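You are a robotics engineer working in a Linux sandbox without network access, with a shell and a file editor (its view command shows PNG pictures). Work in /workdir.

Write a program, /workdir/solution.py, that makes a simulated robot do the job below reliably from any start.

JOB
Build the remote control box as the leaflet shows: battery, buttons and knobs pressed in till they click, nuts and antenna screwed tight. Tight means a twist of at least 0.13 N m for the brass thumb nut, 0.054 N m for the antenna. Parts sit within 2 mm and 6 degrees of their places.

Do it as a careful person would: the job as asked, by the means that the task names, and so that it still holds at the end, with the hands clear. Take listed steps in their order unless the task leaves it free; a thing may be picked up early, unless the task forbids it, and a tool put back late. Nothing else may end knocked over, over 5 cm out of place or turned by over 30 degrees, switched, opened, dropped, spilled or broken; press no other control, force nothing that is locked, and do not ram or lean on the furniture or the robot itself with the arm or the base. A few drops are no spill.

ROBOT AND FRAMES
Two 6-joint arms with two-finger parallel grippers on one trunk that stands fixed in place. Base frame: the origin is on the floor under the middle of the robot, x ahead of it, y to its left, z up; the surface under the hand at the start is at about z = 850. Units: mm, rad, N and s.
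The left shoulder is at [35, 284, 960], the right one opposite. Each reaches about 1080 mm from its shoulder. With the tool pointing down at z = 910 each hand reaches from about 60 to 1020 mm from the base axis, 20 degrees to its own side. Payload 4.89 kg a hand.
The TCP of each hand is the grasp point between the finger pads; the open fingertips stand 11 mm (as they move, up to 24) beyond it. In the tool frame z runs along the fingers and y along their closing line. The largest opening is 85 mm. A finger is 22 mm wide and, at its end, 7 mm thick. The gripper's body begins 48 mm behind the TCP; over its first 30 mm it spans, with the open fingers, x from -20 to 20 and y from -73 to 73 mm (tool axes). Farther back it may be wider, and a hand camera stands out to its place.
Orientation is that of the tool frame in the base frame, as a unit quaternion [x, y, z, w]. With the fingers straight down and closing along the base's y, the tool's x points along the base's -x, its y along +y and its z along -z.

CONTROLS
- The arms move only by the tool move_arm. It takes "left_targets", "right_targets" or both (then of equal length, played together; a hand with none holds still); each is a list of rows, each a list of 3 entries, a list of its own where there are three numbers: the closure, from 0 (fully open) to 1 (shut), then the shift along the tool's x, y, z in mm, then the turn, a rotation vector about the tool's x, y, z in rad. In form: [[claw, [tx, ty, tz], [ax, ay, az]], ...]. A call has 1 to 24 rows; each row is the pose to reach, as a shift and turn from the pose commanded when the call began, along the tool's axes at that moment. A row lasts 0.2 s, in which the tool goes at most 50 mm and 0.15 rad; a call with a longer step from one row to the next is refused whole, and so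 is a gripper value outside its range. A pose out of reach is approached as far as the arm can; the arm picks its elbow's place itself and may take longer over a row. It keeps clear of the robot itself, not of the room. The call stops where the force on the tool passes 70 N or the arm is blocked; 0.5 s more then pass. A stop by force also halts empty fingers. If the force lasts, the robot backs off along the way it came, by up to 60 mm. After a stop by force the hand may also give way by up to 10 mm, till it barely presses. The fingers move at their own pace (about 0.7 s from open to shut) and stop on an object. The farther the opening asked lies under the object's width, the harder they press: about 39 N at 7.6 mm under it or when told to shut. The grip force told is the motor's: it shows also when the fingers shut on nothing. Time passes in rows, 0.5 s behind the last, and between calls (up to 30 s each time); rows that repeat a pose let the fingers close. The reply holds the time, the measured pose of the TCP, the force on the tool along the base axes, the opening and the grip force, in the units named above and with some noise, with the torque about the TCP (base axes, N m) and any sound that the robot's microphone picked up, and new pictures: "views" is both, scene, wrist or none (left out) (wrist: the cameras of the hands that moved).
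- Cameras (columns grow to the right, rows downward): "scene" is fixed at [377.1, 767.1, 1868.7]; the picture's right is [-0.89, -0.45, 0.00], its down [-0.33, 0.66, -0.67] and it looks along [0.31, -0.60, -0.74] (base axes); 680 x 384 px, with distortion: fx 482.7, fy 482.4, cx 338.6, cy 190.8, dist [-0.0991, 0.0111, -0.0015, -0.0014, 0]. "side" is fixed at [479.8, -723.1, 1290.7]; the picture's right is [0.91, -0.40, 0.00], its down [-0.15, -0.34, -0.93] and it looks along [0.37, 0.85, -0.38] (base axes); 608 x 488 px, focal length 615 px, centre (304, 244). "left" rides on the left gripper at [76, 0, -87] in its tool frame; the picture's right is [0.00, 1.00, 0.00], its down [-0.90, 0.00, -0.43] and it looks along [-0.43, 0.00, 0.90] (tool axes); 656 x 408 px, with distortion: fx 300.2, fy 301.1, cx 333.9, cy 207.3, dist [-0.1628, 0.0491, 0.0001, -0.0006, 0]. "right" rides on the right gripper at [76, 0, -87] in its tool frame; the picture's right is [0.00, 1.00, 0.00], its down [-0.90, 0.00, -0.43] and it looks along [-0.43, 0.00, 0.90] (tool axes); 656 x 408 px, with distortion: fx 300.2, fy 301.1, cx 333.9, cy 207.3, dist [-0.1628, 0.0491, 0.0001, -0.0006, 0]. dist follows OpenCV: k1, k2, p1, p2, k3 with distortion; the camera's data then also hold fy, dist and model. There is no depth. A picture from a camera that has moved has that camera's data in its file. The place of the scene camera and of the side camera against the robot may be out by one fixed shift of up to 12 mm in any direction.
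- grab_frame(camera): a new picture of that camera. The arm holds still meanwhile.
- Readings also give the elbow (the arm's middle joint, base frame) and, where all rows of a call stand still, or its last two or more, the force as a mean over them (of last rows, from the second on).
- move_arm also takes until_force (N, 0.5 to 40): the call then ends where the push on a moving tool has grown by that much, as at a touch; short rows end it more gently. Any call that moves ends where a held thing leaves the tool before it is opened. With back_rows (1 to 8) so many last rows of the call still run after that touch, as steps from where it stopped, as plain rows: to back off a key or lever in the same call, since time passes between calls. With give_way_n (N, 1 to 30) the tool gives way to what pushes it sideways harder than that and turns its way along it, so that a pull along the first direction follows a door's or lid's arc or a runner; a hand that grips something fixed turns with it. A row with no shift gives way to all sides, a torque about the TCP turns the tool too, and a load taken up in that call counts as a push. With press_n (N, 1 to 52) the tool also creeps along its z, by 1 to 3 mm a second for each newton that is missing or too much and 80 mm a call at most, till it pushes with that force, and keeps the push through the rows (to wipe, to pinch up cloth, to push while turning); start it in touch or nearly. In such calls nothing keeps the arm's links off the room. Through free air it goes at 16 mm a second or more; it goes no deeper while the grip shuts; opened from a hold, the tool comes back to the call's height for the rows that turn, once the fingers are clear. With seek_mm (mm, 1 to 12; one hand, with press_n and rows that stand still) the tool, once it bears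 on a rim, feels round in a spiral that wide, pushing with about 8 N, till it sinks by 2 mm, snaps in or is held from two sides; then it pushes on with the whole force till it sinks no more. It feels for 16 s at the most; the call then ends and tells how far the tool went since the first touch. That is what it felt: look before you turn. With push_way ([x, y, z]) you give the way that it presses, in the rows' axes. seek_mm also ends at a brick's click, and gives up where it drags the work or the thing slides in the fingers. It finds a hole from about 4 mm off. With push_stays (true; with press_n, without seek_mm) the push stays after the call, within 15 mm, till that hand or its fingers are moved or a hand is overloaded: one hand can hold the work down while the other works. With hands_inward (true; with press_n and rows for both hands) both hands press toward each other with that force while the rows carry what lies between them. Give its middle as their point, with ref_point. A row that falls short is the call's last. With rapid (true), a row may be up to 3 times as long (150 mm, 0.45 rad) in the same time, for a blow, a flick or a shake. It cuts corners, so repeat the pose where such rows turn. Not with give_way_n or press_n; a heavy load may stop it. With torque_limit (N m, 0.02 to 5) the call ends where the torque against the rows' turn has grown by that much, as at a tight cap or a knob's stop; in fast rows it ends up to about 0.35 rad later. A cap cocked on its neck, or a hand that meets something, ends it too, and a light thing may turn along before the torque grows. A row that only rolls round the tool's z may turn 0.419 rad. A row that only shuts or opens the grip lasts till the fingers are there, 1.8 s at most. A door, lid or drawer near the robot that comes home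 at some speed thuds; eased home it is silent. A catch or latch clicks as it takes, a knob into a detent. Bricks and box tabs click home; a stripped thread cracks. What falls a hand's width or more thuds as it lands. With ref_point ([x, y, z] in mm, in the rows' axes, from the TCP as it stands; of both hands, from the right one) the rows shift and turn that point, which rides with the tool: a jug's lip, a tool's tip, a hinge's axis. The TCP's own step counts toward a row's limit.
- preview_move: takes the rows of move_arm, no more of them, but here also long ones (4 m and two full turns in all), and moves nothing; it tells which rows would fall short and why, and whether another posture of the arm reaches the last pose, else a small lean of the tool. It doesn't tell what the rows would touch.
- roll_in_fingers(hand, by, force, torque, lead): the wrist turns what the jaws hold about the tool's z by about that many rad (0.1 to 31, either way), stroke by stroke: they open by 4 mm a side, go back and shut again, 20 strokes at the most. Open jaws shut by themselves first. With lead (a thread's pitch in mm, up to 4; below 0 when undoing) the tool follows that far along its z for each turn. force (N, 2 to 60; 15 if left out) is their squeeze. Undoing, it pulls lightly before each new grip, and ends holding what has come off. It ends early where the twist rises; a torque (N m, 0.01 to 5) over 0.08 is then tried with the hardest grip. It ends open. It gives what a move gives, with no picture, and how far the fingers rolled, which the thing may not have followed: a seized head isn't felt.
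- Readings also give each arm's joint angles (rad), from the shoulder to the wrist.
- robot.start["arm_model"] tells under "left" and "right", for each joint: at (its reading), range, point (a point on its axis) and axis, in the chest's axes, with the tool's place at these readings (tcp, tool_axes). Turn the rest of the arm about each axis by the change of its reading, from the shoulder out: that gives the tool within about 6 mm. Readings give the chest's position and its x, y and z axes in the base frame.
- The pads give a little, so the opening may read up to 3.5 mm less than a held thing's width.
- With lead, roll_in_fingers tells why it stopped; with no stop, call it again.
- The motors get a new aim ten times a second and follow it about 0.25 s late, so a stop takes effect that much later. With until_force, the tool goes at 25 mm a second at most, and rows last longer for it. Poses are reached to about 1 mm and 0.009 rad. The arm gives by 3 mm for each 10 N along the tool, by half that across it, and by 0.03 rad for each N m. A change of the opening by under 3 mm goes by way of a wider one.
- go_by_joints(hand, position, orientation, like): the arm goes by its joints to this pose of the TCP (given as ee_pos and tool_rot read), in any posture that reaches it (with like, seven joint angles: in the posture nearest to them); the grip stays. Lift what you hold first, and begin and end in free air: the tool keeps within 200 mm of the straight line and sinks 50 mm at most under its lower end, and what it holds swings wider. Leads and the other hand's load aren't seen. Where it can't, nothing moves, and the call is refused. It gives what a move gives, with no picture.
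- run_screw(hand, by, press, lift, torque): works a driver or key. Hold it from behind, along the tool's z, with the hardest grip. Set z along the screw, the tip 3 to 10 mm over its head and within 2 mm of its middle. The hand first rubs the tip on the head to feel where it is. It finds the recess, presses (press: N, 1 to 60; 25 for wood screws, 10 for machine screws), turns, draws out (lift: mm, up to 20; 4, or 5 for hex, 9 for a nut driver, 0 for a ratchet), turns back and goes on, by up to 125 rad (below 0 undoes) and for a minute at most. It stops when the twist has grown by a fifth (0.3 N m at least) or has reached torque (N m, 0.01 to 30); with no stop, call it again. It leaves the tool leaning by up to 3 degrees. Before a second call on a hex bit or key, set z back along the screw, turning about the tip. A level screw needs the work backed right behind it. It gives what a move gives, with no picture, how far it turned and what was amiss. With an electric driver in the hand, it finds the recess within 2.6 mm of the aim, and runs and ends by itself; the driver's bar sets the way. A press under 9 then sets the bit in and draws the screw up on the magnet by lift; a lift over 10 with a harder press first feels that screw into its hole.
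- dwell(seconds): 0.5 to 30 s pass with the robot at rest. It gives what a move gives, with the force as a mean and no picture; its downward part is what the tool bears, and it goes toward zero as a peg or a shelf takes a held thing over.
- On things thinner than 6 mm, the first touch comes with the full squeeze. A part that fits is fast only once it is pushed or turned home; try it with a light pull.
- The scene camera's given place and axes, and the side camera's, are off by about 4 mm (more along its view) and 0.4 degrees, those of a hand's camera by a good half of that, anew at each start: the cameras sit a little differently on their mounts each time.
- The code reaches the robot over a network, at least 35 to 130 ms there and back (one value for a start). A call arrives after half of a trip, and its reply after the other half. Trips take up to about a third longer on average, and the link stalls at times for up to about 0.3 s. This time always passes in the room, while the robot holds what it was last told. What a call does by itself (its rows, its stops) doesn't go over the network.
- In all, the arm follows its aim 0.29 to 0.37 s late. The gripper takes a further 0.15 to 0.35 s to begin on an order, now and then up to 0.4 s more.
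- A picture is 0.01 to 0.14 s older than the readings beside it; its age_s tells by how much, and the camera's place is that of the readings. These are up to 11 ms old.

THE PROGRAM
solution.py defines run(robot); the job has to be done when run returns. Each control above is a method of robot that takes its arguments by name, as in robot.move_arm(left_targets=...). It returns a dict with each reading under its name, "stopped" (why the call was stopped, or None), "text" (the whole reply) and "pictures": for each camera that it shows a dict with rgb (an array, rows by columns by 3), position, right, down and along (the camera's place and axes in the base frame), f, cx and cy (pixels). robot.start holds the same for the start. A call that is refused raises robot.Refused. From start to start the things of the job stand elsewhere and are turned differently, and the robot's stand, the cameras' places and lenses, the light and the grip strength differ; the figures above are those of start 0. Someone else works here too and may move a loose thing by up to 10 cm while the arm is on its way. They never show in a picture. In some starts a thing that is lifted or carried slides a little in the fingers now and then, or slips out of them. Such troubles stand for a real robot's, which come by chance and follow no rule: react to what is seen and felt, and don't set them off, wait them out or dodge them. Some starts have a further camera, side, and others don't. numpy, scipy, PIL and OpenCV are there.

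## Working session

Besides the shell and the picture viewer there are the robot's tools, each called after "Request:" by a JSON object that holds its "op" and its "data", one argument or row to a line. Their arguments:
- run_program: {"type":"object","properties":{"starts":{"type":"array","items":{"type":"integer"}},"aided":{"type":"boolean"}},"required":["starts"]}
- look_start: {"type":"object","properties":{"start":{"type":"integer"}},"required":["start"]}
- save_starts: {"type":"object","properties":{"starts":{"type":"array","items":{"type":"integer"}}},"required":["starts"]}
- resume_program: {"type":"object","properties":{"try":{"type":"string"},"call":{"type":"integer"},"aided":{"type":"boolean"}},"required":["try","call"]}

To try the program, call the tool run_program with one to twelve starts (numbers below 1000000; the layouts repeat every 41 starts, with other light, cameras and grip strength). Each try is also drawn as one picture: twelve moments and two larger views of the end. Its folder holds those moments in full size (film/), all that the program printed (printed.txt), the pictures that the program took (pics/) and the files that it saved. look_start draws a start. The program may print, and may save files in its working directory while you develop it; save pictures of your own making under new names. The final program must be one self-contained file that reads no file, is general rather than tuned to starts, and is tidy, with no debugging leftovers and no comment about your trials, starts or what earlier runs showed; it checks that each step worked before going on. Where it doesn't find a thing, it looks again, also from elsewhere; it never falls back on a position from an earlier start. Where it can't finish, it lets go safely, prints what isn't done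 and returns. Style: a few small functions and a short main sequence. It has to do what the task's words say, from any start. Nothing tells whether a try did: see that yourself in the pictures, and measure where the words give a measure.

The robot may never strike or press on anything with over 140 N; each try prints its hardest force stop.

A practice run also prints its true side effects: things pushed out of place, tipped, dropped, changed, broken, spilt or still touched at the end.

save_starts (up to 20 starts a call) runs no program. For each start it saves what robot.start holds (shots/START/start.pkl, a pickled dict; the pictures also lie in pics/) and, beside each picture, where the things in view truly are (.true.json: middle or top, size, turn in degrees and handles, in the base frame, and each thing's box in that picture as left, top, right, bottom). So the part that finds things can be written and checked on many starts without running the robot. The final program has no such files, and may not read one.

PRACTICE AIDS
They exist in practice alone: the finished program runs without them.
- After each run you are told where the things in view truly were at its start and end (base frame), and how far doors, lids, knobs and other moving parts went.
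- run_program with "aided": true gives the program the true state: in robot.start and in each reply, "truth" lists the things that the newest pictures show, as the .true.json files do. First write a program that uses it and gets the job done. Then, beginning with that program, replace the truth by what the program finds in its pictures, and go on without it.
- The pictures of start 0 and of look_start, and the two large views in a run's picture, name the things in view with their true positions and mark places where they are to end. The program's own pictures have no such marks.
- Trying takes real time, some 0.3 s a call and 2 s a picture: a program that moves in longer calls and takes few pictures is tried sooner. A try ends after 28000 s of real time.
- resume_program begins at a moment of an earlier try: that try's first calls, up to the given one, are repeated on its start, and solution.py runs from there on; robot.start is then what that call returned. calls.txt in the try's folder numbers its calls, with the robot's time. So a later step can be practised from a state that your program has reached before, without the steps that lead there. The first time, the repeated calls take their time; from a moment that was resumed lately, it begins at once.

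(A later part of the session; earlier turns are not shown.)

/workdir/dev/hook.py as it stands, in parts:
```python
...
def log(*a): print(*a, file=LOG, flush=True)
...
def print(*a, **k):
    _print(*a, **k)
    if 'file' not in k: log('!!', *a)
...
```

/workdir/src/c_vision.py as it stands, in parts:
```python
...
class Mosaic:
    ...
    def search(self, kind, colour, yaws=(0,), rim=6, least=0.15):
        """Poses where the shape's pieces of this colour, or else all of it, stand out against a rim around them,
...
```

Request:
{"op": "run_program", "data": {
  "starts": [77,66,72,70],
  "aided": true
}}

```text
start 77: the program ran to its end; ended at 792 s after 415 calls; force stops 0; side effects: none; picture: runs/025_start77/film.png
truly, at the start (base frame, mm): front panel middle [925.0, 108.0, 884.0], turned -135.0 degrees; nine-volt battery middle [556.0, -198.0, 868.0], turned 152.0 degrees; brass thumb nut middle [635.0, -97.0, 865.0], turned -135.0 degrees; brass thumb nut middle [499.0, -223.0, 856.0], turned -23.0 degrees; green push button middle [636.0, -220.0, 873.0], turned 163.0 degrees; yellow push button middle [615.0, -354.0, 864.0], turned 69.0 degrees; red push button middle [558.0, -307.0, 863.0], turned -62.0 degrees; blue push button middle [474.0, -284.0, 864.0], turned -54.0 degrees; encoder knob middle [700.0, -175.0, 867.0], turned 58.0 degrees; encoder knob middle [639.0, -395.0, 858.0], turned 149.0 degrees; encoder knob middle [731.0, -374.0, 858.0], turned 28.0 degrees; antenna middle [576.0, -244.0, 892.0], turned -135.0 degrees; fifth-lowest-row far-right drawer middle [924.0, -440.0, 1112.0], slid to 4.0 (shut 0.0, open 118.0); motors drawer middle [926.0, -443.0, 1157.0], slid to 0.0 (shut 0.0, open 118.0);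 fourth-lowest-row far-right drawer middle [926.0, -443.0, 1067.0], slid to 0.0 (shut 0.0, open 118.0); latch bolt middle [737.0, -794.0, 940.0], slid to -0.0 (shut 0.0, open 10.0)
truly, at the end (base frame, mm): front panel middle [778.0, -40.0, 916.0], turned -135.0 degrees; nine-volt battery middle [744.0, -63.0, 872.0], turned -135.0 degrees; brass thumb nut middle [751.0, -130.0, 914.0], turned -55.0 degrees; brass thumb nut middle [867.0, -14.0, 914.0], turned 149.0 degrees; green push button middle [637.0, -220.0, 873.0], turned 163.0 degrees; yellow push button middle [615.0, -354.0, 864.0], turned 69.0 degrees; red push button middle [558.0, -307.0, 863.0], turned -62.0 degrees; blue push button middle [474.0, -284.0, 864.0], turned -54.0 degrees; encoder knob middle [701.0, -175.0, 867.0], turned 58.0 degrees; encoder knob middle [639.0, -395.0, 858.0], turned 149.0 degrees; encoder knob middle [731.0, -374.0, 858.0], turned 28.0 degrees; antenna middle [783.0, -96.0, 943.0], turned -124.0 degrees
truly, parts that move: fifth-lowest-row far-right drawer slides from 0 (shut) to 118 (open) mm: 4 at the start, 4 to 4 on the way, 4 at the end; motors drawer slides from 0 (shut) to 118 (open) mm: 0 at the start, 0 to 0 on the way, 0 at the end; fourth-lowest-row far-right drawer slides from 0 (shut) to 118 (open) mm: 0 at the start, 0 to 0 on the way, 0 at the end; latch bolt slides from 0 (shut) to 10 (open) mm: -0 at the start, -0 to -0 on the way, -0 at the end; sweep button slides from 0 (shut) to 3 (open) mm: -0 at the start, -0 to -0 on the way, -0 at the end
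the box is built
clock 792.1 cpu 93

start 66: the program ran to its end; ended at 1048 s after 516 calls; force stops 0; side effects: none; picture: runs/025_start66/film.png
truly, at the start (base frame, mm): front panel middle [752.0, 284.0, 883.0], turned 166.0 degrees; nine-volt battery middle [712.0, -141.0, 868.0], turned -45.0 degrees; brass thumb nut middle [718.0, -70.0, 865.0], turned -90.0 degrees; brass thumb nut middle [866.0, -273.0, 856.0], turned 101.0 degrees; green push button middle [840.0, -165.0, 873.0], turned -90.0 degrees; yellow push button middle [840.0, -65.0, 873.0], turned -90.0 degrees; red push button middle [927.0, -187.0, 864.0], turned -109.0 degrees; blue push button middle [775.0, -65.0, 873.0], turned 7.0 degrees; encoder knob middle [748.0, -281.0, 858.0], turned 20.0 degrees; encoder knob middle [778.0, -115.0, 867.0], turned -90.0 degrees; encoder knob middle [778.0, -165.0, 867.0], turned -90.0 degrees; antenna middle [780.0, -215.0, 892.0], turned -90.0 degrees; control case middle [778.0, 70.0, 886.0], turned -90.0 degrees; green project board middle [778.0, 70.0, 861.0], turned -90.0 degrees; sweep button middle [737.0, 458.0, 883.0], slid to -0.0 (shut 0.0, open 3.0)
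truly, at the end (base frame, mm): front panel middle [781.0, 72.0, 916.0], turned -90.0 degrees; nine-volt battery middle [772.0, 31.0, 872.0], turned -90.0 degrees; brass thumb nut middle [824.0, 153.0, 914.0], turned -128.0 degrees; brass thumb nut middle [824.0, -11.0, 914.0], turned 95.0 degrees; green push button middle [843.0, -163.0, 873.0], turned -90.0 degrees; yellow push button middle [842.0, -63.0, 873.0], turned -90.0 degrees; red push button middle [927.0, -187.0, 864.0], turned -109.0 degrees; blue push button middle [807.0, -70.0, 873.0], turned 5.0 degrees; encoder knob middle [748.0, -281.0, 858.0], turned 20.0 degrees; encoder knob middle [780.0, -114.0, 867.0], turned -90.0 degrees; encoder knob middle [781.0, -164.0, 867.0], turned -90.0 degrees; antenna middle [824.0, 36.0, 943.0], turned -51.0 degrees
truly, parts that move: sweep button slides from 0 (shut) to 3 (open) mm: -0 at the start, -0 to -0 on the way, -0 at the end; servo tester switch turns from -12 (shut) to 12 (open) degrees: -12 at the start, -12 to -12 on the way, -12 at the end; fourth-lowest-row far-right drawer slides from 0 (shut) to 118 (open) mm: 0 at the start, 0 to 0 on the way, 0 at the end; fifth-lowest-row far-right drawer slides from 0 (shut) to 118 (open) mm: 4 at the start, 4 to 4 on the way, 4 at the end; bottom-row far-right drawer slides from 0 (shut) to 118 (open) mm: 0 at the start, 0 to 0 on the way, 0 at the end
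trouble: a part slipped out of the right hand
trouble: a part slipped out of the left hand
the box is built
clock 1047.7 cpu 196

start 72: the program ran to its end; ended at 2302 s after 1040 calls; force stops 1, the hardest at 91 N; side effects: stray coil was pushed out of place; iron was pushed out of place; iron cord was pushed out of place; picture: runs/025_start72/film.png
truly, at the start (base frame, mm): front panel middle [984.0, 196.0, 884.0], turned 172.0 degrees; nine-volt battery middle [740.0, -83.0, 868.0], turned 141.0 degrees; brass thumb nut middle [706.0, -27.0, 865.0], turned -135.0 degrees; brass thumb nut middle [783.0, -348.0, 856.0], turned -154.0 degrees; green push button middle [574.0, -172.0, 863.0], turned 145.0 degrees; yellow push button middle [727.0, -163.0, 873.0], turned 111.0 degrees; red push button middle [668.0, -121.0, 873.0], turned 21.0 degrees; blue push button middle [689.0, -216.0, 873.0], turned -135.0 degrees; encoder knob middle [827.0, -327.0, 858.0], turned 28.0 degrees; encoder knob middle [540.0, -184.0, 858.0], turned 43.0 degrees; encoder knob middle [623.0, -271.0, 858.0], turned 37.0 degrees; antenna middle [647.0, -173.0, 892.0], turned -135.0 degrees; fifth-lowest-row far-right drawer middle [994.0, -370.0, 1112.0], slid to 4.0 (shut 0.0, open 118.0); motors drawer middle [997.0, -373.0, 1157.0], slid to 0.0 (shut 0.0, open 118.0); fourth-lowest-row far-right drawer middle [997.0, -373.0, 1067.0], slid to 0.0 (shut 0.0, open 118.0); battery box middle [993.0, -315.0, 1013.0], turned -136.0 degrees
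truly, at the end (base frame, mm): front panel middle [1565.0, 452.0, 877.0], turned 77.0 degrees; nine-volt battery middle [820.0, 56.0, 872.0], turned 178.0 degrees; brass thumb nut middle [776.0, 6.0, 914.0], turned -169.0 degrees; brass thumb nut middle [940.0, -1.0, 914.0], turned 58.0 degrees; green push button middle [574.0, -172.0, 863.0], turned 145.0 degrees; yellow push button middle [759.0, -127.0, 873.0], turned 102.0 degrees; red push button middle [704.0, -42.0, 872.0], turned -41.0 degrees; blue push button middle [704.0, -190.0, 872.0], turned 165.0 degrees; encoder knob middle [827.0, -327.0, 858.0], turned 28.0 degrees; encoder knob middle [540.0, -184.0, 858.0], turned 43.0 degrees; encoder knob middle [623.0, -271.0, 858.0], turned 37.0 degrees; antenna middle [849.0, -22.0, 892.0], turned 165.0 degrees; fourth-lowest-row far-right drawer middle [997.0, -373.0, 1067.0], slid to 0.2 (shut 0.0, open 118.0); fifth-lowest-row far-right drawer middle [994.0, -370.0, 1112.0], slid to 4.1 (shut 0.0, open 118.0); motors drawer middle [997.0, -373.0, 1157.0], slid to 0.0 (shut 0.0, open 118.0); third-lowest-row far-right drawer middle [1018.0, -352.0, 1011.0], slid to 0.2 (shut 0.0, open 118.0)
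truly, parts that move: fifth-lowest-row far-right drawer slides from 0 (shut) to 118 (open) mm: 4 at the start, 4 to 4.1 on the way, 4.1 at the end; motors drawer slides from 0 (shut) to 118 (open) mm: 0 at the start, 0 to 0 on the way, 0 at the end; fourth-lowest-row far-right drawer slides from 0 (shut) to 118 (open) mm: 0 at the start, 0 to 0.2 on the way, 0.2 at the end; servo tester switch turns from -12 (shut) to 12 (open) degrees: -12 at the start, -12 to -12 on the way, -12 at the end; sweep button slides from 0 (shut) to 3 (open) mm: -0 at the start, -0 to -0 on the way, -0 at the end; second-lowest-row far-right drawer slides from 0 (shut) to 118 (open) mm: 0 at the start, 0 to 0 on the way, 0 at the end; bottom-row far-right drawer slides from 0 (shut) to 118 (open) mm: 0 at the start, 0 to 0 on the way, 0 at the end; third-lowest-row far-right drawer slides from 0 (shut) to 118 (open) mm: 0.2 at the start, 0.2 to 0.2 on the way, 0.2 at the end
trouble: the right arm was stopped: stopped in row 3 (right hand): the force on the tool passed its limit at 91 N (the readings are from after the stop); the commanded pose is now the measured one
trouble: the antenna does not take the thread
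trouble: the antenna does not take the thread
trouble: the antenna does not take the thread
trouble: the antenna did not screw down
trouble: no antenna is to be seen
clock 2301.5 cpu 508

start 70: the program ran to its end; ended at 996 s after 509 calls; force stops 0; side effects: none; picture: runs/025_start70/film.png
truly, at the start (base frame, mm): front panel middle [959.0, 89.0, 882.0], turned -170.0 degrees; nine-volt battery middle [778.0, -425.0, 859.0], turned -119.0 degrees; brass thumb nut middle [725.0, -183.0, 865.0], turned -144.0 degrees; brass thumb nut middle [731.0, -291.0, 865.0], turned 47.0 degrees; green push button middle [570.0, -398.0, 864.0], turned 79.0 degrees; yellow push button middle [796.0, -251.0, 873.0], turned -135.0 degrees; red push button middle [628.0, -237.0, 873.0], turned 145.0 degrees; blue push button middle [767.0, -220.0, 873.0], turned -137.0 degrees; encoder knob middle [658.0, -387.0, 858.0], turned -28.0 degrees; encoder knob middle [685.0, -351.0, 867.0], turned -56.0 degrees; encoder knob middle [657.0, -464.0, 858.0], turned 166.0 degrees; antenna middle [647.0, -315.0, 892.0], turned -135.0 degrees
truly, at the end (base frame, mm): front panel middle [845.0, -114.0, 916.0], turned -135.0 degrees; nine-volt battery middle [811.0, -136.0, 872.0], turned -135.0 degrees; brass thumb nut middle [818.0, -202.0, 914.0], turned -78.0 degrees; brass thumb nut middle [934.0, -87.0, 914.0], turned 108.0 degrees; green push button middle [570.0, -398.0, 864.0], turned 79.0 degrees; yellow push button middle [794.0, -252.0, 873.0], turned -135.0 degrees; red push button middle [626.0, -239.0, 873.0], turned 145.0 degrees; blue push button middle [765.0, -221.0, 873.0], turned -137.0 degrees; encoder knob middle [658.0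, -387.0, 858.0], turned -28.0 degrees; encoder knob middle [683.0, -353.0, 867.0], turned -56.0 degrees; encoder knob middle [657.0, -464.0, 858.0], turned 166.0 degrees; antenna middle [850.0, -170.0, 943.0], turned 130.0 degrees
truly, parts that move: sweep button slides from 0 (shut) to 3 (open) mm: -0 at the start, -0 to -0 on the way, -0 at the end; fourth-lowest-row far-right drawer slides from 0 (shut) to 118 (open) mm: 0 at the start, 0 to 0 on the way, 0 at the end; fifth-lowest-row far-right drawer slides from 0 (shut) to 118 (open) mm: 4 at the start, 4 to 4 on the way, 4 at the end; motors drawer slides from 0 (shut) to 118 (open) mm: 0 at the start, 0 to 0 on the way, 0 at the end; second-lowest-row far-right drawer slides from 0 (shut) to 118 (open) mm: 0 at the start, 0 to 0 on the way, 0 at the end; bottom-row far-right drawer slides from 0 (shut) to 118 (open) mm: 0 at the start, 0 to 0 on the way, 0 at the end; third-lowest-row far-right drawer slides from 0 (shut) to 118 (open) mm: 0 at the start, 0 to 0 on the way, 0 at the end; servo tester switch turns from -12 (shut) to 12 (open) degrees: -12 at the start, -12 to -12 on the way, -12 at the end
trouble: the panel does not sit on the case
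trouble: the nut is not where it was
trouble: a part slipped out of the right hand
the box is built
clock 995.9 cpu 137
```

```bash
cd /workdir; for r in runs/025_*; do echo == $r; grep '@@\|!!' $r/log.txt | cut -c1-600; grep -c crack $r/log.txt; done
```

```text
== runs/025_start66
!! trouble: a part slipped out of the right hand
@@ nut end [101|-90.0] grip : 21.2 [101|-90.0] 2 -4 -2 -8 7 [101|-90.0] g18.4 f4 13 14 19 21 20 [99|-90.0] g18.8 f5 17 14 18 14 15 [98|-90.0] g19.3 f6 9 9 14 10 6 [98|-90.0] g19.6 f6 8 4 5 4 4 [98|-90.0] g19.2 f5 -1 -3 -5 -1 11 [98|-90.0] g17.9 f6 15 21 20 21 17 [96|-90.0] g18.8 f4 18 15 15 16 14 [95|-90.0] g19.6 f2 8 7 9 9 7 [95|-90.0] g19.6 f0 0 4 0 2 -3 [95|-90.0] g18.9 f2
@@ brisk [95|-90.0] brisk [95|-90.0]
!! trouble: a part slipped out of the left hand
@@ nut end [-98|-90.0] grip : 21.0 [-98|-90.0] 6 -2 1 0 12 [-98|-90.0] g18.3 f1 1 5 12 9 11 [-104|-90.0] g18.0 f4 13 11 9 12 9 [-114|-90.0] g18.0 f2 18 26 25 23 21 [-116|-90.0] g18.7 f3 26 25 5 22 14 [-116|-90.0] g19.6 f3 11 6 11 13 9 [-116|-90.0] g19.5 f0 11 6 3 1 -1 [-116|-90.0] g18.3 f3 -1 5 18 21 18 [-116|-90.0] g18.5 f1 22 12 11 13 9 [-124|-90.0] g19.0 f3 9 10 23 19 18 [-129|-90.0] g18.8 f2
@@ brisk [-129|-90.0] brisk [-129|-90.0]
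@@ antenna end [-48|-90.0] grip : 20.7 [-48|-90.0] 8 14 12 13 14 [-51|-90.0] g14.5 f2 9 16 10 16 14 [-51|-90.0] g14.8 f1 15 12 12 10 10 [-51|-90.0] g14.8 f1 6 7 11 10 12 [-51|-90.0] g14.0 f3 11 8 5 10 12 [-51|-90.0] g14.8 f3 6 5 8 14 14 [-51|-90.0] g14.3 f4 14 19 15 13 9 [-51|-90.0] g14.9 f2 10 8 8 9 13 [-51|-90.0] g14.3 f2 9 4 17 9 11 [-51|-90.0] g14.6 f3 10 7 12 7 4 [-51|-90.0] g14.6 f4
@@ brisk [-51|-90.0] brisk [-51|-90.0]
!! the box is built
0
== runs/025_start70
!! trouble: the panel does not sit on the case
!! trouble: the nut is not where it was
@@ nut end [-72|-135.0] grip : 22.3 [-72|-135.0] 3 2 1 -3 1 [-72|-135.0] g18.4 f3 11 17 21 19 22 [-73|-135.0] g18.9 f0 16 16 18 16 18 [-75|-135.0] g19.1 f1 12 9 8 13 3 [-75|-135.0] g19.6 f1 3 6 5 2 -3 [-75|-135.0] g19.6 f1 -2 -2 -2 -7 7 [-75|-135.0] g18.1 f0 19 18 23 18 17 [-77|-135.0] g18.9 f1 14 18 11 18 12 [-78|-135.0] g19.4 f1 15 11 11 5 3 [-78|-135.0] g19.4 f1 4 2 1 -0 -3 [-78|-135.0] g18.8 f0
@@ brisk [-78|-135.0] brisk [-78|-135.0]
!! trouble: a part slipped out of the right hand
@@ nut end [114|-135.0] grip : 21.7 [114|-135.0] 15 11 11 8 8 [114|-135.0] g19.6 f1 6 6 4 2 0 [114|-135.0] g19.1 f0 0 -1 -5 -6 0 [114|-135.0] g18.3 f3 7 11 21 18 15 [112|-135.0] g19.0 f0 12 12 18 15 13 [111|-135.0] g19.2 f2 15 13 12 12 8 [110|-135.0] g19.5 f3 6 7 1 4 2 [110|-135.0] g19.3 f2 -3 -4 -6 -1 11 [111|-135.0] g18.1 f2 14 23 21 19 17 [109|-135.0] g18.9 f3 20 17 21 14 12 [108|-135.0] g19.6 f5
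@@ brisk [108|-135.0] brisk [107|-135.0]
@@ antenna end [132|-135.0] grip : 22.2 [132|-135.0] 6 5 4 4 4 [132|-135.0] g14.3 f4 8 7 6 11 13 [129|-135.0] g14.8 f1 11 17 14 14 12 [129|-135.0] g14.2 f0 15 10 14 12 13 [129|-135.0] g14.9 f0 14 9 10 3 9 [130|-135.0] g14.5 f4 6 7 5 11 6 [129|-135.0] g14.7 f4 8 11 13 16 11 [129|-135.0] g14.7 f1 12 16 10 13 18 [129|-135.0] g14.7 f0 14 13 11 10 5 [130|-135.0] g14.7 f1 6 8 5 6 5 [130|-135.0] g14.5 f1
@@ brisk [129|-135.0] brisk [129|-135.0]
!! the box is built
0
== runs/025_start72
@@ nut end [-36|-135.0] grip : 42.9 [-36|-135.0] 1 -0 -7 5 15 [-36|-135.0] g17.8 f1 19 18 20 13 26 [-44|-135.0] g17.8 f0 27 24 26 32 32 [-53|-135.0] g18.4 f0 37 40 31 36 41 [-61|-135.0] g18.4 f4 39 39 47 39 40 [-67|-135.0] g18.8 f2 38 39 36 32 30 [-69|-135.0] g19.0 f4 28 29 26 21 7 [-70|-135.0] g19.6 f2 18 12 7 5 6 [-70|-135.0] g19.3 f3 -0 -3 -5 5 14 [-70|-135.0] g17.8 f0 33 45 51 45 40 [-72|-135.0] g19.0 f5
@@ brisk [-73|-135.0] brisk [-74|-135.0]
@@ nut end [-155|-135.0] grip : 43.4 [-155|-135.0] 22 31 30 30 20 [-161|-135.0] g19.5 f1 27 23 20 15 17 [-163|-135.0] g19.5 f1 14 14 9 1 5 [-163|-135.0] g18.9 f1 -3 -13 7 21 25 [-164|-135.0] g17.9 f2 24 32 34 34 40 [-171|-135.0] g18.4 f4 38 43 40 44 41 [-177|-135.0] g18.7 f3 40 39 36 37 24 [180|-135.0] g19.1 f6 19 33 30 19 19 [179|-135.0] g19.5 f3 16 12 15 10 4 [179|-135.0] g19.4 f4 5 1 -6 3 9 [179|-135.0] g18.5 f3
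@@ brisk [178|-135.0] brisk [178|-135.0]
!! trouble: the right arm was stopped: stopped in row 3 (right hand): the force on the tool passed its limit at 91 N (the readings are from after the stop); the commanded pose is now the measured one
!! trouble: the antenna does not take the thread
!! trouble: the antenna does not take the thread
!! trouble: the antenna does not take the thread
!! trouble: the antenna did not screw down
!! trouble: no antenna is to be seen
0
== runs/025_start77
@@ nut end [-47|-135.0] grip : 21.7 [-47|-135.0] 0 -3 -2 -8 2 [-47|-135.0] g18.3 f4 11 12 26 23 18 [-49|-135.0] g18.8 f4 23 20 10 16 15 [-50|-135.0] g19.0 f1 14 14 12 12 12 [-51|-135.0] g19.8 f1 7 6 1 8 3 [-51|-135.0] g19.4 f2 0 -2 -4 -6 5 [-51|-135.0] g18.4 f1 12 16 20 23 20 [-53|-135.0] g19.1 f1 17 23 18 13 11 [-54|-135.0] g19.1 f1 16 13 8 16 11 [-55|-135.0] g19.5 f0 9 9 3 6 3 [-55|-135.0] g19.1 f1
@@ brisk [-55|-135.0] brisk [-55|-135.0]
@@ nut end [159|-135.0] grip : 21.9 [159|-135.0] 14 22 20 26 26 [155|-135.0] g18.3 f1 19 16 18 14 14 [154|-135.0] g19.1 f1 11 10 16 9 15 [153|-135.0] g19.3 f1 6 10 6 9 5 [153|-135.0] g19.1 f1 4 -1 -0 -4 -7 [153|-135.0] g18.5 f1 7 11 17 17 29 [151|-135.0] g18.7 f5 18 16 17 15 16 [150|-135.0] g19.0 f4 12 16 14 12 11 [149|-135.0] g19.5 f4 10 6 6 3 1 [149|-135.0] g19.4 f4 1 2 0 0 4 [149|-135.0] g18.6 f3
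@@ brisk [149|-135.0] brisk [149|-135.0]
@@ antenna end [-119|-135.0] grip : 21.9 [-119|-135.0] 11 7 9 12 8 [-121|-135.0] g14.8 f1 12 10 16 16 11 [-124|-135.0] g14.5 f5 12 15 16 21 13 [-124|-135.0] g14.9 f1 16 14 11 11 9 [-124|-135.0] g14.9 f0 9 11 8 9 10 [-124|-135.0] g14.4 f1 9 7 12 13 15 [-124|-135.0] g14.8 f0 13 14 14 16 12 [-124|-135.0] g14.2 f4 13 17 14 14 11 [-124|-135.0] g15.1 f2 13 12 12 8 10 [-124|-135.0] g14.2 f1 9 9 10 11 10 [-124|-135.0] g14.8 f0
@@ brisk [-124|-135.0] brisk [-124|-135.0]
!! the box is built
0
```

```bash
cd /workdir; n=$(grep -n '!! trouble: the right arm was stopped' runs/025_start72/log.txt | head -1 | cut -d: -f1); sed -n "$((n-34)),$((n+12))p" runs/025_start72/log.txt | cut -c1-300
```

```text
     support line_up closed case [-0.3  0.1 -1. ] tilt 0 0.66
< line_up +0s cpu 0.7 move [  0.25  -0.16 -12.06] box [847.38  30.53 850.  ] held at [ 1.3 -0.4 29.2]
   #338 t740 r 1r c1.00  p [ 38.6  46.4 947.2] tilt 9.9 yaw -165 f [-0.3 -0.1 -0.5] tz -0.02 gap 14.8 43.2 
   #339 t742 r 8r c1.00 {'until_force': 3} p [ 39.   45.9 942.2] tilt 9.9 yaw -165 f [-0.8  0.2 -0.1] tz 0.0 gap 14.8 42.7 stopped in row 7 (right hand): TOUCH
   #340 t743 r 1r c1.00  p [ 39.   45.9 942.2] tilt 9.9 yaw -165 f [0.7 0.1 2. ] tz 0.03 gap 14.8 42.8 
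   #341 t747 r 13r c1.00 {'rapid': True} p [ 38.2  40.4 942. ] tilt 10.0 yaw 60 f [-0.7 -4.2  2.8] tz -0.04 gap 14.8 42.5 
   #342 t749 r 7r c1.00  p [ 38.1  40.  942. ] tilt 10.1 yaw 59 f [ 0.4 -3.9 -0.4] tz -0.03 gap 14.8 42.9 
   #343 t752 r 13r c1.00 {'rapid': True} p [ 38.7  45.7 942.5] tilt 9.8 yaw -165 f [-1.1  1.4 -5.8] tz -0.01 gap 14.8 43.0 
   #344 t753 r 1r c1.00  p [ 38.8  45.  946.3] tilt 9.8 yaw -165 f [ -0.4   2.9 -11. ] tz 0.01 gap 14.8 43.1 
> line_up #344 t753 (36, 42.6, 60)
   #345 look right
     support line_up antenna [36.4 42.6 67.3] tilt 0 (err [ 0.3 -0.2 -0.2] true tilt 1) 0.55
     support line_up closed case [-0.8 -1.1  1.5] tilt 0 0.59
< line_up +0s cpu 0.4 move [-0.98  2.91 -7.28] box [847.17  31.88 850.  ] held at [ 1.1 -0.5 29.3]
   #346 t755 r 1r c1.00  p [ 37.3  45.  951.2] tilt 9.6 yaw -165 f [ 0.8 -2.  -4.4] tz 0.02 gap 14.8 42.9 
   #347 t756 r 12r c1.00 {'until_force': 3} p [ 37.7  44.5 950.2] tilt 9.6 yaw -165 f [-0.6 -3.  -4.1] tz 0.0 gap 14.8 42.8 stopped in row 3 (right hand): TOUCH
   #348 t757 r 1r c1.00  p [ 36.9  42.5 955.1] tilt 9.5 yaw -165 f [-0.1 -2.4 -4.5] tz 0.03 gap 14.8 43.0 
> line_up #348 t757 (36, 42.6, 60)
   #349 look right
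     support line_up antenna [33.3 37.1 70.9] tilt 0 (err [-0.3  2.3 -5.6] true tilt 5) 0.41
     support line_up closed case [1.2 3.2 0.3] tilt 0 0.18
< line_up +0s cpu 0.5 move [  1.85  -5.56 -11.83] box [847.17  31.88 850.  ] held at [ 1.9 -0.5 34.4]
   #350 t758 r 1r c1.00  p [ 37.6  45.3 951.2] tilt 10.0 yaw -165 f [ 0.1  2.2 -5.3] tz 0.03 gap 14.8 42.4 
   #351 t760 r 7r c1.00 {'until_force': 3} p [ 38.4  46.  948.9] tilt 9.9 yaw -165 f [ 0.4  1.  -1.5] tz -0.02 gap 14.8 43.2 stopped in row 7 (right hand): TOUCH
   #352 t762 r 1r c1.00  p [ 37.4  45.5 953.2] tilt 9.8 yaw -165 f [ 0.   2.8 -9.5] tz 0.0 gap 14.8 43.4 
> line_up #352 t762 (36, 42.6, 60)
   #353 look right
     support line_up antenna [33.8 39.6 69. ] tilt 0 (err [ 0.1  2.  -5.5] true tilt 4) 0.43
     support line_up closed case [ 1.7 -3.9  0.2] tilt 0 0.23
< line_up +0s cpu 0.4 move [ 0.48 -3.65 -8.99] box [847.17  31.88 850.  ] held at [ 1.9 -0.5 34.4]
   #354 t764 r 1r c1.00  p [ 40.2  48.4 955.1] tilt 9.8 yaw -165 f [-0.5  0.1  1.7] tz -0.03 gap 14.8 43.1 
   #355 t766 r 11r c1.00 {'until_force': 3} p [ 39.9  47.6 952.1] tilt 9.8 yaw -165 f [0.1 0.1 0.5] tz -0.04 gap 14.8 43.0 stopped in row 7 (right hand): TOUCH
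   #356 t767 r 1r c1.00  p [ 39.8  47.3 952.1] tilt 9.6 yaw -165 f [ 1.1 -2.6  2.3] tz -0.01 gap 14.8 42.8 
   #357 t768 r 14r c1.00 {'rapid': True} p [ 41.8  45.1 953.9] tilt 9.7 yaw -167 f [-0.4  0.   0. ] tz 0.0 gap 0.0 34.5 heard: thud, thud | stops so far: 1, the hardest at 91 N | stopped in row 3 (right hand): the force on the tool passed its limit at 91 N (the readings are from after the stop)
!! trouble: the right arm was stopped: stopped in row 3 (right hand): the force on the tool passed its limit at 91 N (the readings are from after the stop); the commanded pose is now the measured one
> recover #357 t768
   #358 t770 r 1r c0.93  p [ 41.9  45.7 952.9] tilt 9.7 yaw -167 f [0.2 0.  0.5] tz -0.01 gap 6.0 0.0 stops so far: 1, the hardest at 91 N
   #359 t771 r 2r c0.93  p [  50.8   43.6 1002.7] tilt 9.6 yaw -167 f [-0.1  0.1 -0.3] tz -0.01 gap 6.0 0.1 stops so far: 1, the hardest at 91 N
< recover +4s cpu 0.0 
> install #359 t771 antenna (36, 42.6, 60)
> measure_box #359 t771 (-45, 45)
   #360 t773 r 5r c0.93  p [  21.8   -4.1 1006.6] tilt 9.9 yaw 164 f [ 0.3 -0.4 -0.4] tz 0.0 gap 6.0 0.1 stops so far: 1, the hardest at 91 N
   #361 look right
   #362 t777 r 12r c0.93  p [  21.4   -4.5 1007. ] tilt 9.7 yaw 75 f [-0.7 -0.1 -0.6] tz 0.03 gap 6.0 0.1 stops so far: 1, the hardest at 91 N
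   #363 look right
     support measure_box closed case [ 1.8 -1.1 -0. ] tilt 0 0.05
< measure_box +5s cpu 1.4 
```

View /workdir/runs/025_start72/film.png

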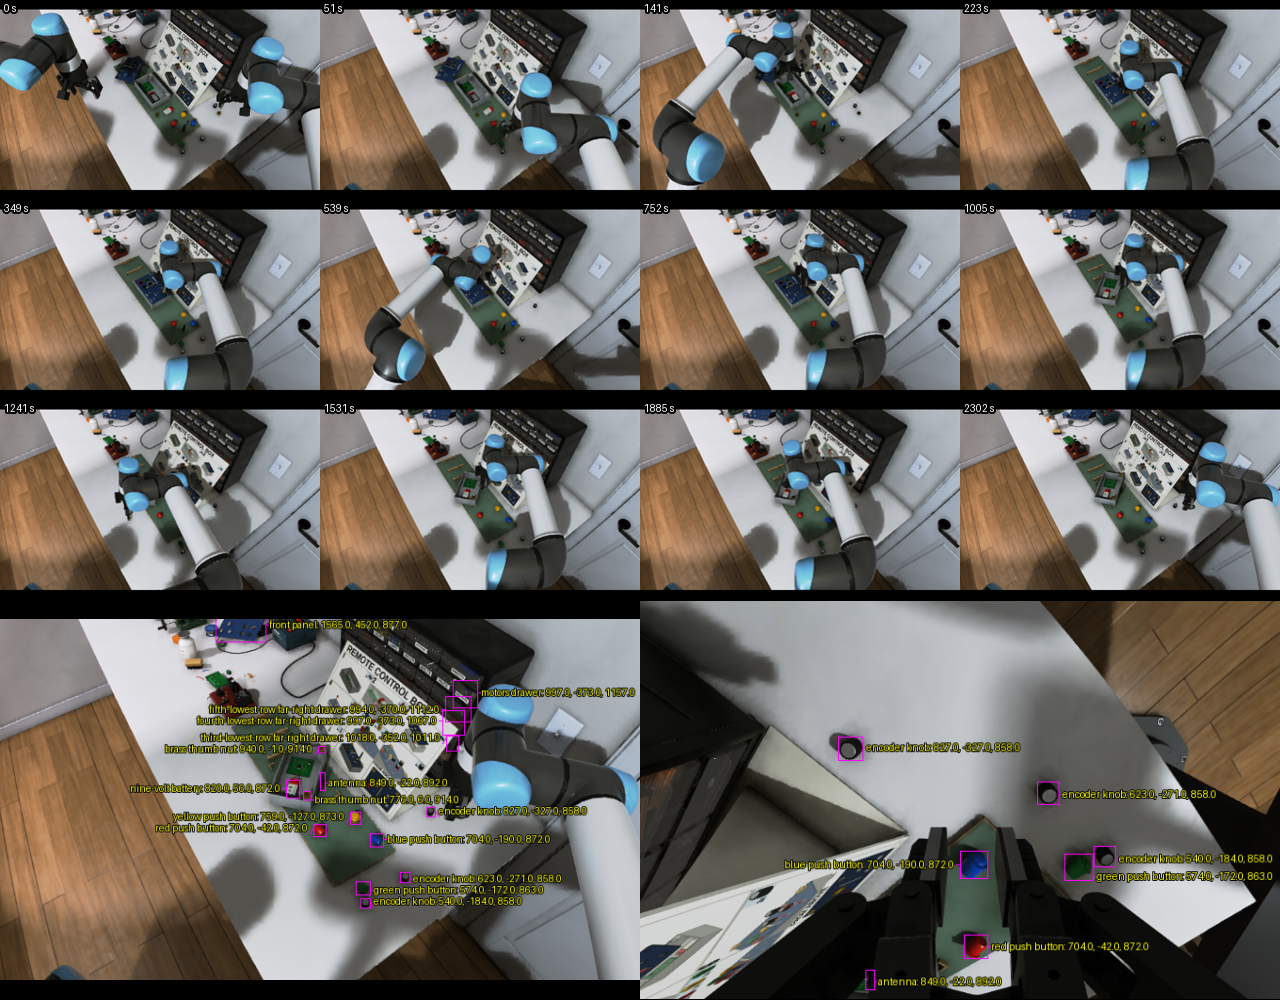

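```bash
cd /workdir; ls -l --time-style=+%H:%M runs/024_*/log.txt runs/025_*/log.txt dev/exp_twist.py | awk '{print $6,$7}'; n=$(grep -n '@@ nut end \[-98' runs/025_start66/log.txt | cut -d: -f1); sed -n "$((n-58)),$((n-1))p" runs/025_start66/log.txt | sed "s/{'rapid': True}//" | cut -c1-130
python3 - <<'E'
import glob,re
for f in sorted(glob.glob('/workdir/runs/02[0-5]_start*/log.txt')):
    if '025_start72' in f: continue
    for l in open(f):
        m=re.search(r' f \[(.*?)\] tz',l)
        if m and float(m[1].split()[2])<-5 and ' 7r ' not in l: print(f.split('/')[-2],l[:150].rstrip())
E
```

```text
04:27 dev/exp_twist.py
04:16 runs/024_start76/log.txt
04:24 runs/024_start77/log.txt
05:11 runs/025_start66/log.txt
05:08 runs/025_start70/log.txt
05:43 runs/025_start72/log.txt
05:00 runs/025_start77/log.txt
   #308 t739 l 18r c1.00 {'rapid': True, 'torque_limit': 0.14} p [-81.3  42.2 933. ] tilt 0.2 yaw -80 f [-1.6 -1.3  0.4] tz 0.03 g
   #309 t743 l 18r c0.69  p [-82.6  43.2 933.3] tilt 0.1 yaw -120 f [ 0.2 -0.2 -0.6] tz -0.03 gap 26.5 0.0 
   #310 t747 l 18r c1.00 {'rapid': True, 'torque_limit': 0.14} p [-81.1  45.  932.7] tilt 0.2 yaw 67 f [-0.1 -0.4  0.6] tz -0.17 g
   #311 t749 l 4r c0.69  p [-81.1  45.1 932.9] tilt 0.2 yaw 117 f [-0.3  0.9 -0.4] tz 0.03 gap 26.5 0.1 
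   #312 t751 l 11r c1.00 {'rapid': True, 'torque_limit': 0.14} p [-81.9  44.9 932.4] tilt 0.5 yaw 106 f [-0.4  1.6 -0.8] tz -0.23 
< tighten +70s cpu 0.4 
   #313 t753 l 7r c0.69  p [-84.   42.3 932.2] tilt 0.6 yaw -153 f [-0.2  0.  -0.4] tz 0.02 gap 26.3 0.0 
   #314 t755 l 1r c1.00  p [-83.9  42.4 932.6] tilt 0.5 yaw -153 f [1.  0.3 0.3] tz -0.03 gap 19.4 21.0 
   #315 t756 l 2r c1.00  p [-83.9  42.5 932.4] tilt 0.5 yaw -155 f [ 0.7  1.1 -0.3] tz 0.06 gap 19.4 21.2 
   #316 t757 l 2r c1.00  p [-83.9  42.5 932.2] tilt 0.4 yaw -157 f [ 1.6  2.6 -0.1] tz -0.02 gap 19.2 20.5 
   #317 t758 l 2r c1.00  p [-84.   42.6 932.1] tilt 0.3 yaw -159 f [ 0.6  0.3 -0.3] tz 0.01 gap 19.2 20.8 
   #318 t760 l 2r c1.00  p [-84.1  42.6 932.1] tilt 0.3 yaw -161 f [-0.6  0.8 -0.2] tz 0.0 gap 18.3 21.3 
   #319 t761 l 2r c1.00  p [-84.4  42.6 932.1] tilt 0.1 yaw -163 f [ 0.8  0.5 -1. ] tz 0.12 gap 18.3 20.9 
   #320 t763 l 2r c1.00  p [-84.5  42.7 932.2] tilt 0.1 yaw -165 f [-0.5  0.6  1.4] tz 0.01 gap 18.0 21.1 
   #321 t764 l 2r c1.00  p [-84.6  42.8 932.9] tilt 0.1 yaw -167 f [ 0.2 -0.7 -0.1] tz 0.05 gap 18.0 20.2 
   #322 t765 l 2r c1.00  p [-84.8  43.1 932.6] tilt 0.5 yaw -169 f [ 0.5 -0.2 -1.8] tz 0.12 gap 18.0 20.8 
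   #323 t766 l 2r c1.00  p [-84.7  43.3 932.4] tilt 0.5 yaw -171 f [ 0.7  0.1 -0.2] tz 0.09 gap 18.0 20.2 
   #324 t767 l 2r c1.00  p [-84.3  43.3 932.5] tilt 0.4 yaw -173 f [2.6 2.5 0.1] tz 0.12 gap 18.0 21.0 
   #325 t769 l 2r c1.00  p [-84.2  43.2 932.4] tilt 0.3 yaw -175 f [0.  0.4 0. ] tz 0.13 gap 18.0 20.9 
   #326 t770 l 2r c1.00  p [-84.2  43.4 932.2] tilt 0.3 yaw -177 f [-0.2 -0.8  0.4] tz 0.11 gap 18.0 20.7 
   #327 t771 l 2r c1.00  p [-84.2  43.5 932.2] tilt 0.3 yaw -179 f [-0.4  0.  -0.5] tz 0.09 gap 18.0 20.6 
   #328 t772 l 2r c1.00  p [-84.2  43.6 932.2] tilt 0.3 yaw 179 f [ 0.3 -0.3  0.5] tz 0.12 gap 18.0 20.9 
   #329 t773 l 2r c1.00  p [-84.2  43.8 932.2] tilt 0.1 yaw 177 f [ 1.2  1.  -0.5] tz 0.09 gap 18.0 20.7 
   #330 t775 l 2r c1.00  p [-84.3  44.  932.2] tilt 0.1 yaw 176 f [0.1 0.  0.3] tz 0.18 gap 18.0 20.6 
   #331 t776 l 2r c1.00  p [-84.4  44.2 932.2] tilt 0.3 yaw 174 f [-0.9  0.9  1.1] tz 0.26 gap 18.1 21.3 
   #332 t777 l 2r c1.00  p [-84.6  44.3 932.2] tilt 0.3 yaw 171 f [-0.1  0.9 -0.6] tz 0.25 gap 18.1 20.6 
   #333 t778 l 2r c1.00  p [-84.3  44.4 932.8] tilt 0.2 yaw 170 f [ 0.   0.7 -1.3] tz 0.23 gap 18.7 20.6 
   #334 t779 l 2r c1.00  p [-84.7  44.6 932. ] tilt 0.1 yaw 167 f [ 1.   2.3 -0.7] tz 0.21 gap 18.7 21.2 
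   #335 t781 l 2r c1.00  p [-84.7  44.8 932. ] tilt 0.3 yaw 165 f [0.3 0.7 0.2] tz 0.26 gap 19.2 21.1 
   #336 t782 l 2r c1.00  p [-84.5  44.9 933.1] tilt 0.2 yaw 164 f [1.1 2.9 0.3] tz 0.25 gap 19.2 20.6 
   #337 t783 l 2r c1.00  p [-84.4  44.9 932.7] tilt 0.1 yaw 161 f [-0.1  2.3  0.5] tz 0.04 gap 19.2 20.7 
   #338 t784 l 2r c1.00  p [-84.6  45.2 932.6] tilt 0.2 yaw 159 f [0.5 0.4 0.2] tz 0.22 gap 19.2 20.6 
   #339 t785 l 2r c1.00  p [-84.2  45.1 932.5] tilt 0.0 yaw 157 f [ 1.6  2.6 -0.4] tz 0.14 gap 19.6 20.6 
   #340 t787 l 2r c1.00  p [-84.4  44.5 932.3] tilt 0.1 yaw 155 f [ 1.6  2.2 -1. ] tz 0.11 gap 19.6 20.9 
   #341 t788 l 2r c1.00  p [-84.1  44.7 932.8] tilt 0.1 yaw 153 f [0.5 0.5 0. ] tz 0.06 gap 19.6 20.6 
   #342 t789 l 2r c1.00  p [-84.1  45.  932.5] tilt 0.1 yaw 151 f [0.5 0.4 0.4] tz 0.11 gap 19.6 20.7 
   #343 t790 l 2r c1.00  p [-83.8  45.2 933.1] tilt 0.1 yaw 149 f [ 0.4 -0.9  0.1] tz 0.13 gap 19.5 20.2 
   #344 t791 l 2r c1.00  p [-84.   45.7 932.6] tilt 0.4 yaw 147 f [ 0.2 -0.2 -1.8] tz 0.09 gap 19.5 21.1 
   #345 t793 l 2r c1.00  p [-84.1  45.3 933. ] tilt 0.3 yaw 145 f [1.1 1.7 0.1] tz 0.11 gap 19.5 21.2 
   #346 t794 l 2r c1.00  p [-83.6  45.6 933.2] tilt 0.3 yaw 143 f [ 0.4  2.8 -0.9] tz 0.05 gap 19.5 20.8 
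   #347 t795 l 2r c1.00  p [-83.5  45.5 932.6] tilt 0.3 yaw 141 f [-0.1  0.7  0.7] tz 0.03 gap 18.8 20.2 
   #348 t796 l 2r c1.00  p [-83.5  45.7 932.4] tilt 0.3 yaw 139 f [-0.4 -0.2 -0.3] tz 0.01 gap 18.8 20.8 
   #349 t797 l 2r c1.00  p [-83.8  45.5 932.2] tilt 0.2 yaw 137 f [ 2.7  1.7 -0.5] tz -0.01 gap 18.3 20.9 
   #350 t798 l 2r c1.00  p [-83.6  45.7 932.2] tilt 0.1 yaw 135 f [-0.6  0.2 -0.3] tz -0.01 gap 18.3 20.8 
   #351 t800 l 2r c1.00  p [-83.5  45.9 932.2] tilt 0.1 yaw 133 f [-0.3  0.1 -0.2] tz 0.05 gap 17.9 20.5 
   #352 t801 l 2r c1.00  p [-83.4  46.  932.2] tilt 0.1 yaw 131 f [ 0.1 -0.1  0. ] tz 0.18 gap 17.9 20.5 
   #353 t802 l 2r c1.00  p [-83.4  46.2 932.3] tilt 0.1 yaw 130 f [ 0.8 -1.4 -0.4] tz 0.22 gap 18.5 20.5 
   #354 t803 l 2r c1.00  p [-83.2  46.4 932. ] tilt 0.3 yaw 127 f [ 1.1 -0.3  0. ] tz 0.18 gap 18.5 20.6 
   #355 t805 l 2r c1.00  p [-83.1  46.5 932. ] tilt 0.2 yaw 126 f [-0.1 -0.8  0.1] tz 0.22 gap 19.0 20.9 
   #356 t806 l 2r c1.00  p [-82.9  46.7 931.9] tilt 0.3 yaw 123 f [ 0.3 -1.2  0.1] tz 0.13 gap 19.0 20.7 
   #357 t807 l 2r c1.00  p [-82.8  46.8 931.9] tilt 0.2 yaw 121 f [-1.  -0.1  0. ] tz 0.11 gap 19.0 20.9 
   #358 t808 l 2r c1.00  p [-82.9  46.4 932. ] tilt 0.2 yaw 119 f [0.2 2.3 0. ] tz 0.12 gap 19.0 21.0 
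   #359 t809 l 2r c1.00  p [-82.4  46.6 932.2] tilt 0.0 yaw 117 f [ 2.3  2.  -0.7] tz 0.08 gap 19.0 20.1 
   #360 t811 l 2r c1.00  p [-82.1  46.6 932.7] tilt 0.1 yaw 115 f [-0.1  0.3 -0.3] tz 0.09 gap 19.0 21.1 
   #361 t812 l 2r c1.00  p [-82.   46.8 932.5] tilt 0.1 yaw 113 f [ 0.  -0.4  1.1] tz 0.1 gap 19.0 20.2 
   #362 t813 l 2r c1.00  p [-82.   46.5 932.4] tilt 0.0 yaw 111 f [ 0.7 -0.5  0.1] tz 0.23 gap 19.0 20.4 
   #363 t814 l 2r c1.00  p [-81.9  46.1 933. ] tilt 0.0 yaw 109 f [ 0.9 -1.1 -0.8] tz 0.19 gap 19.0 20.9 
   #364 t815 l 2r c1.00  p [-81.7  46.5 932.5] tilt 0.0 yaw 108 f [ 1.4 -0.8 -0.3] tz 0.18 gap 18.8 21.0 
022_start75    #135 t320 r 1r c1.00  p [ 80.1  45.7 943. ] tilt 0.2 yaw -95 f [ 0.7  1.5 -5.4] tz 0.0 gap 18.0 35.7
```

```bash
cd /workdir; python3 - <<'E' | tail -40
import glob,re,numpy as np
res=[]
for f in sorted(glob.glob('/workdir/runs/02[0-5]_start*/log.txt')):
    prev=None
    for l in open(f):
        m=re.search(r'#(\d+) t\d+ [lr] (\d+)r c(\S+) (.*?) p \[(.*?)\] tilt (\S+).* f \[(.*?)\] tz',l)
        if not m: continue
        z=float(m[5].split()[2]); fz=float(m[7].split()[2])
        if m[2]=='7' and m[3]=='1.00' and not m[4].strip() and prev and np.hypot(*(np.array(m[5].split()[:2],float)-prev[3]))<2.5 and abs(z-prev[0])<7: res.append((round(z-prev[0],1),fz,prev[1],f.split('/')[-2],m[1]))
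        prev=(z,fz,m[4],np.array(m[5].split()[:2],float))
r=np.array([x[:3] for x in res]); fast=r[:,1]<-1.5
print(len(r),'fast',fast.sum(),'rise pct',np.percentile(r[fast,0],[0,50,95,100]),'force',np.percentile(r[fast,1],[0,5,50,95,100]))
for x in res:
    if x[1]>=-1.5: print(x)
E
```

```text
(4.3, -0.3, -0.4, '025_start72', '511')
(4.2, -0.8, 0.2, '025_start72', '519')
(3.4, -1.2, 0.5, '025_start72', '527')
(4.0, 0.1, -0.2, '025_start72', '535')
(3.6, -0.1, -0.2, '025_start72', '538')
(3.6, 0.7, -0.2, '025_start72', '571')
(4.3, -0.6, -0.8, '025_start72', '579')
(4.2, -0.1, -0.4, '025_start72', '587')
(4.1, -0.7, 0.3, '025_start72', '595')
(4.0, -0.8, -0.2, '025_start72', '603')
(4.0, 0.0, -0.2, '025_start72', '611')
(4.1, 0.2, -0.6, '025_start72', '619')
(4.0, -0.4, 0.3, '025_start72', '627')
(4.1, -0.1, -0.7, '025_start72', '635')
(4.1, 0.2, 0.0, '025_start72', '643')
(4.2, 0.6, -1.1, '025_start72', '651')
(4.1, -0.7, 0.1, '025_start72', '659')
(4.4, 1.0, 0.3, '025_start72', '667')
(3.8, -0.8, -0.5, '025_start72', '675')
(4.4, -0.4, 0.3, '025_start72', '678')
(4.3, -0.8, -0.4, '025_start72', '711')
(4.3, 0.3, -1.7, '025_start72', '719')
(3.5, 0.4, -0.2, '025_start72', '727')
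(4.1, -0.7, -0.5, '025_start72', '735')
(3.9, 0.9, -0.3, '025_start72', '743')
(2.8, -0.2, 0.9, '025_start72', '751')
(3.7, -0.2, 0.6, '025_start72', '759')
(3.7, 0.3, 0.4, '025_start72', '767')
(3.6, -0.5, -0.8, '025_start72', '775')
(4.2, -0.6, -0.4, '025_start72', '783')
(3.9, 0.6, 0.4, '025_start72', '791')
(4.1, -0.4, -0.6, '025_start72', '799')
(4.3, -0.6, 0.7, '025_start72', '807')
(3.7, 0.1, -0.4, '025_start72', '815')
(4.0, -0.2, 0.1, '025_start72', '818')
(3.9, -0.2, -0.3, '025_start72', '851')
(4.7, 0.2, -0.1, '025_start72', '859')
(3.8, -0.3, 0.3, '025_start72', '867')
(4.1, -0.2, -0.5, '025_start72', '875')
(4.1, 0.0, 0.0, '025_start72', '883')
```

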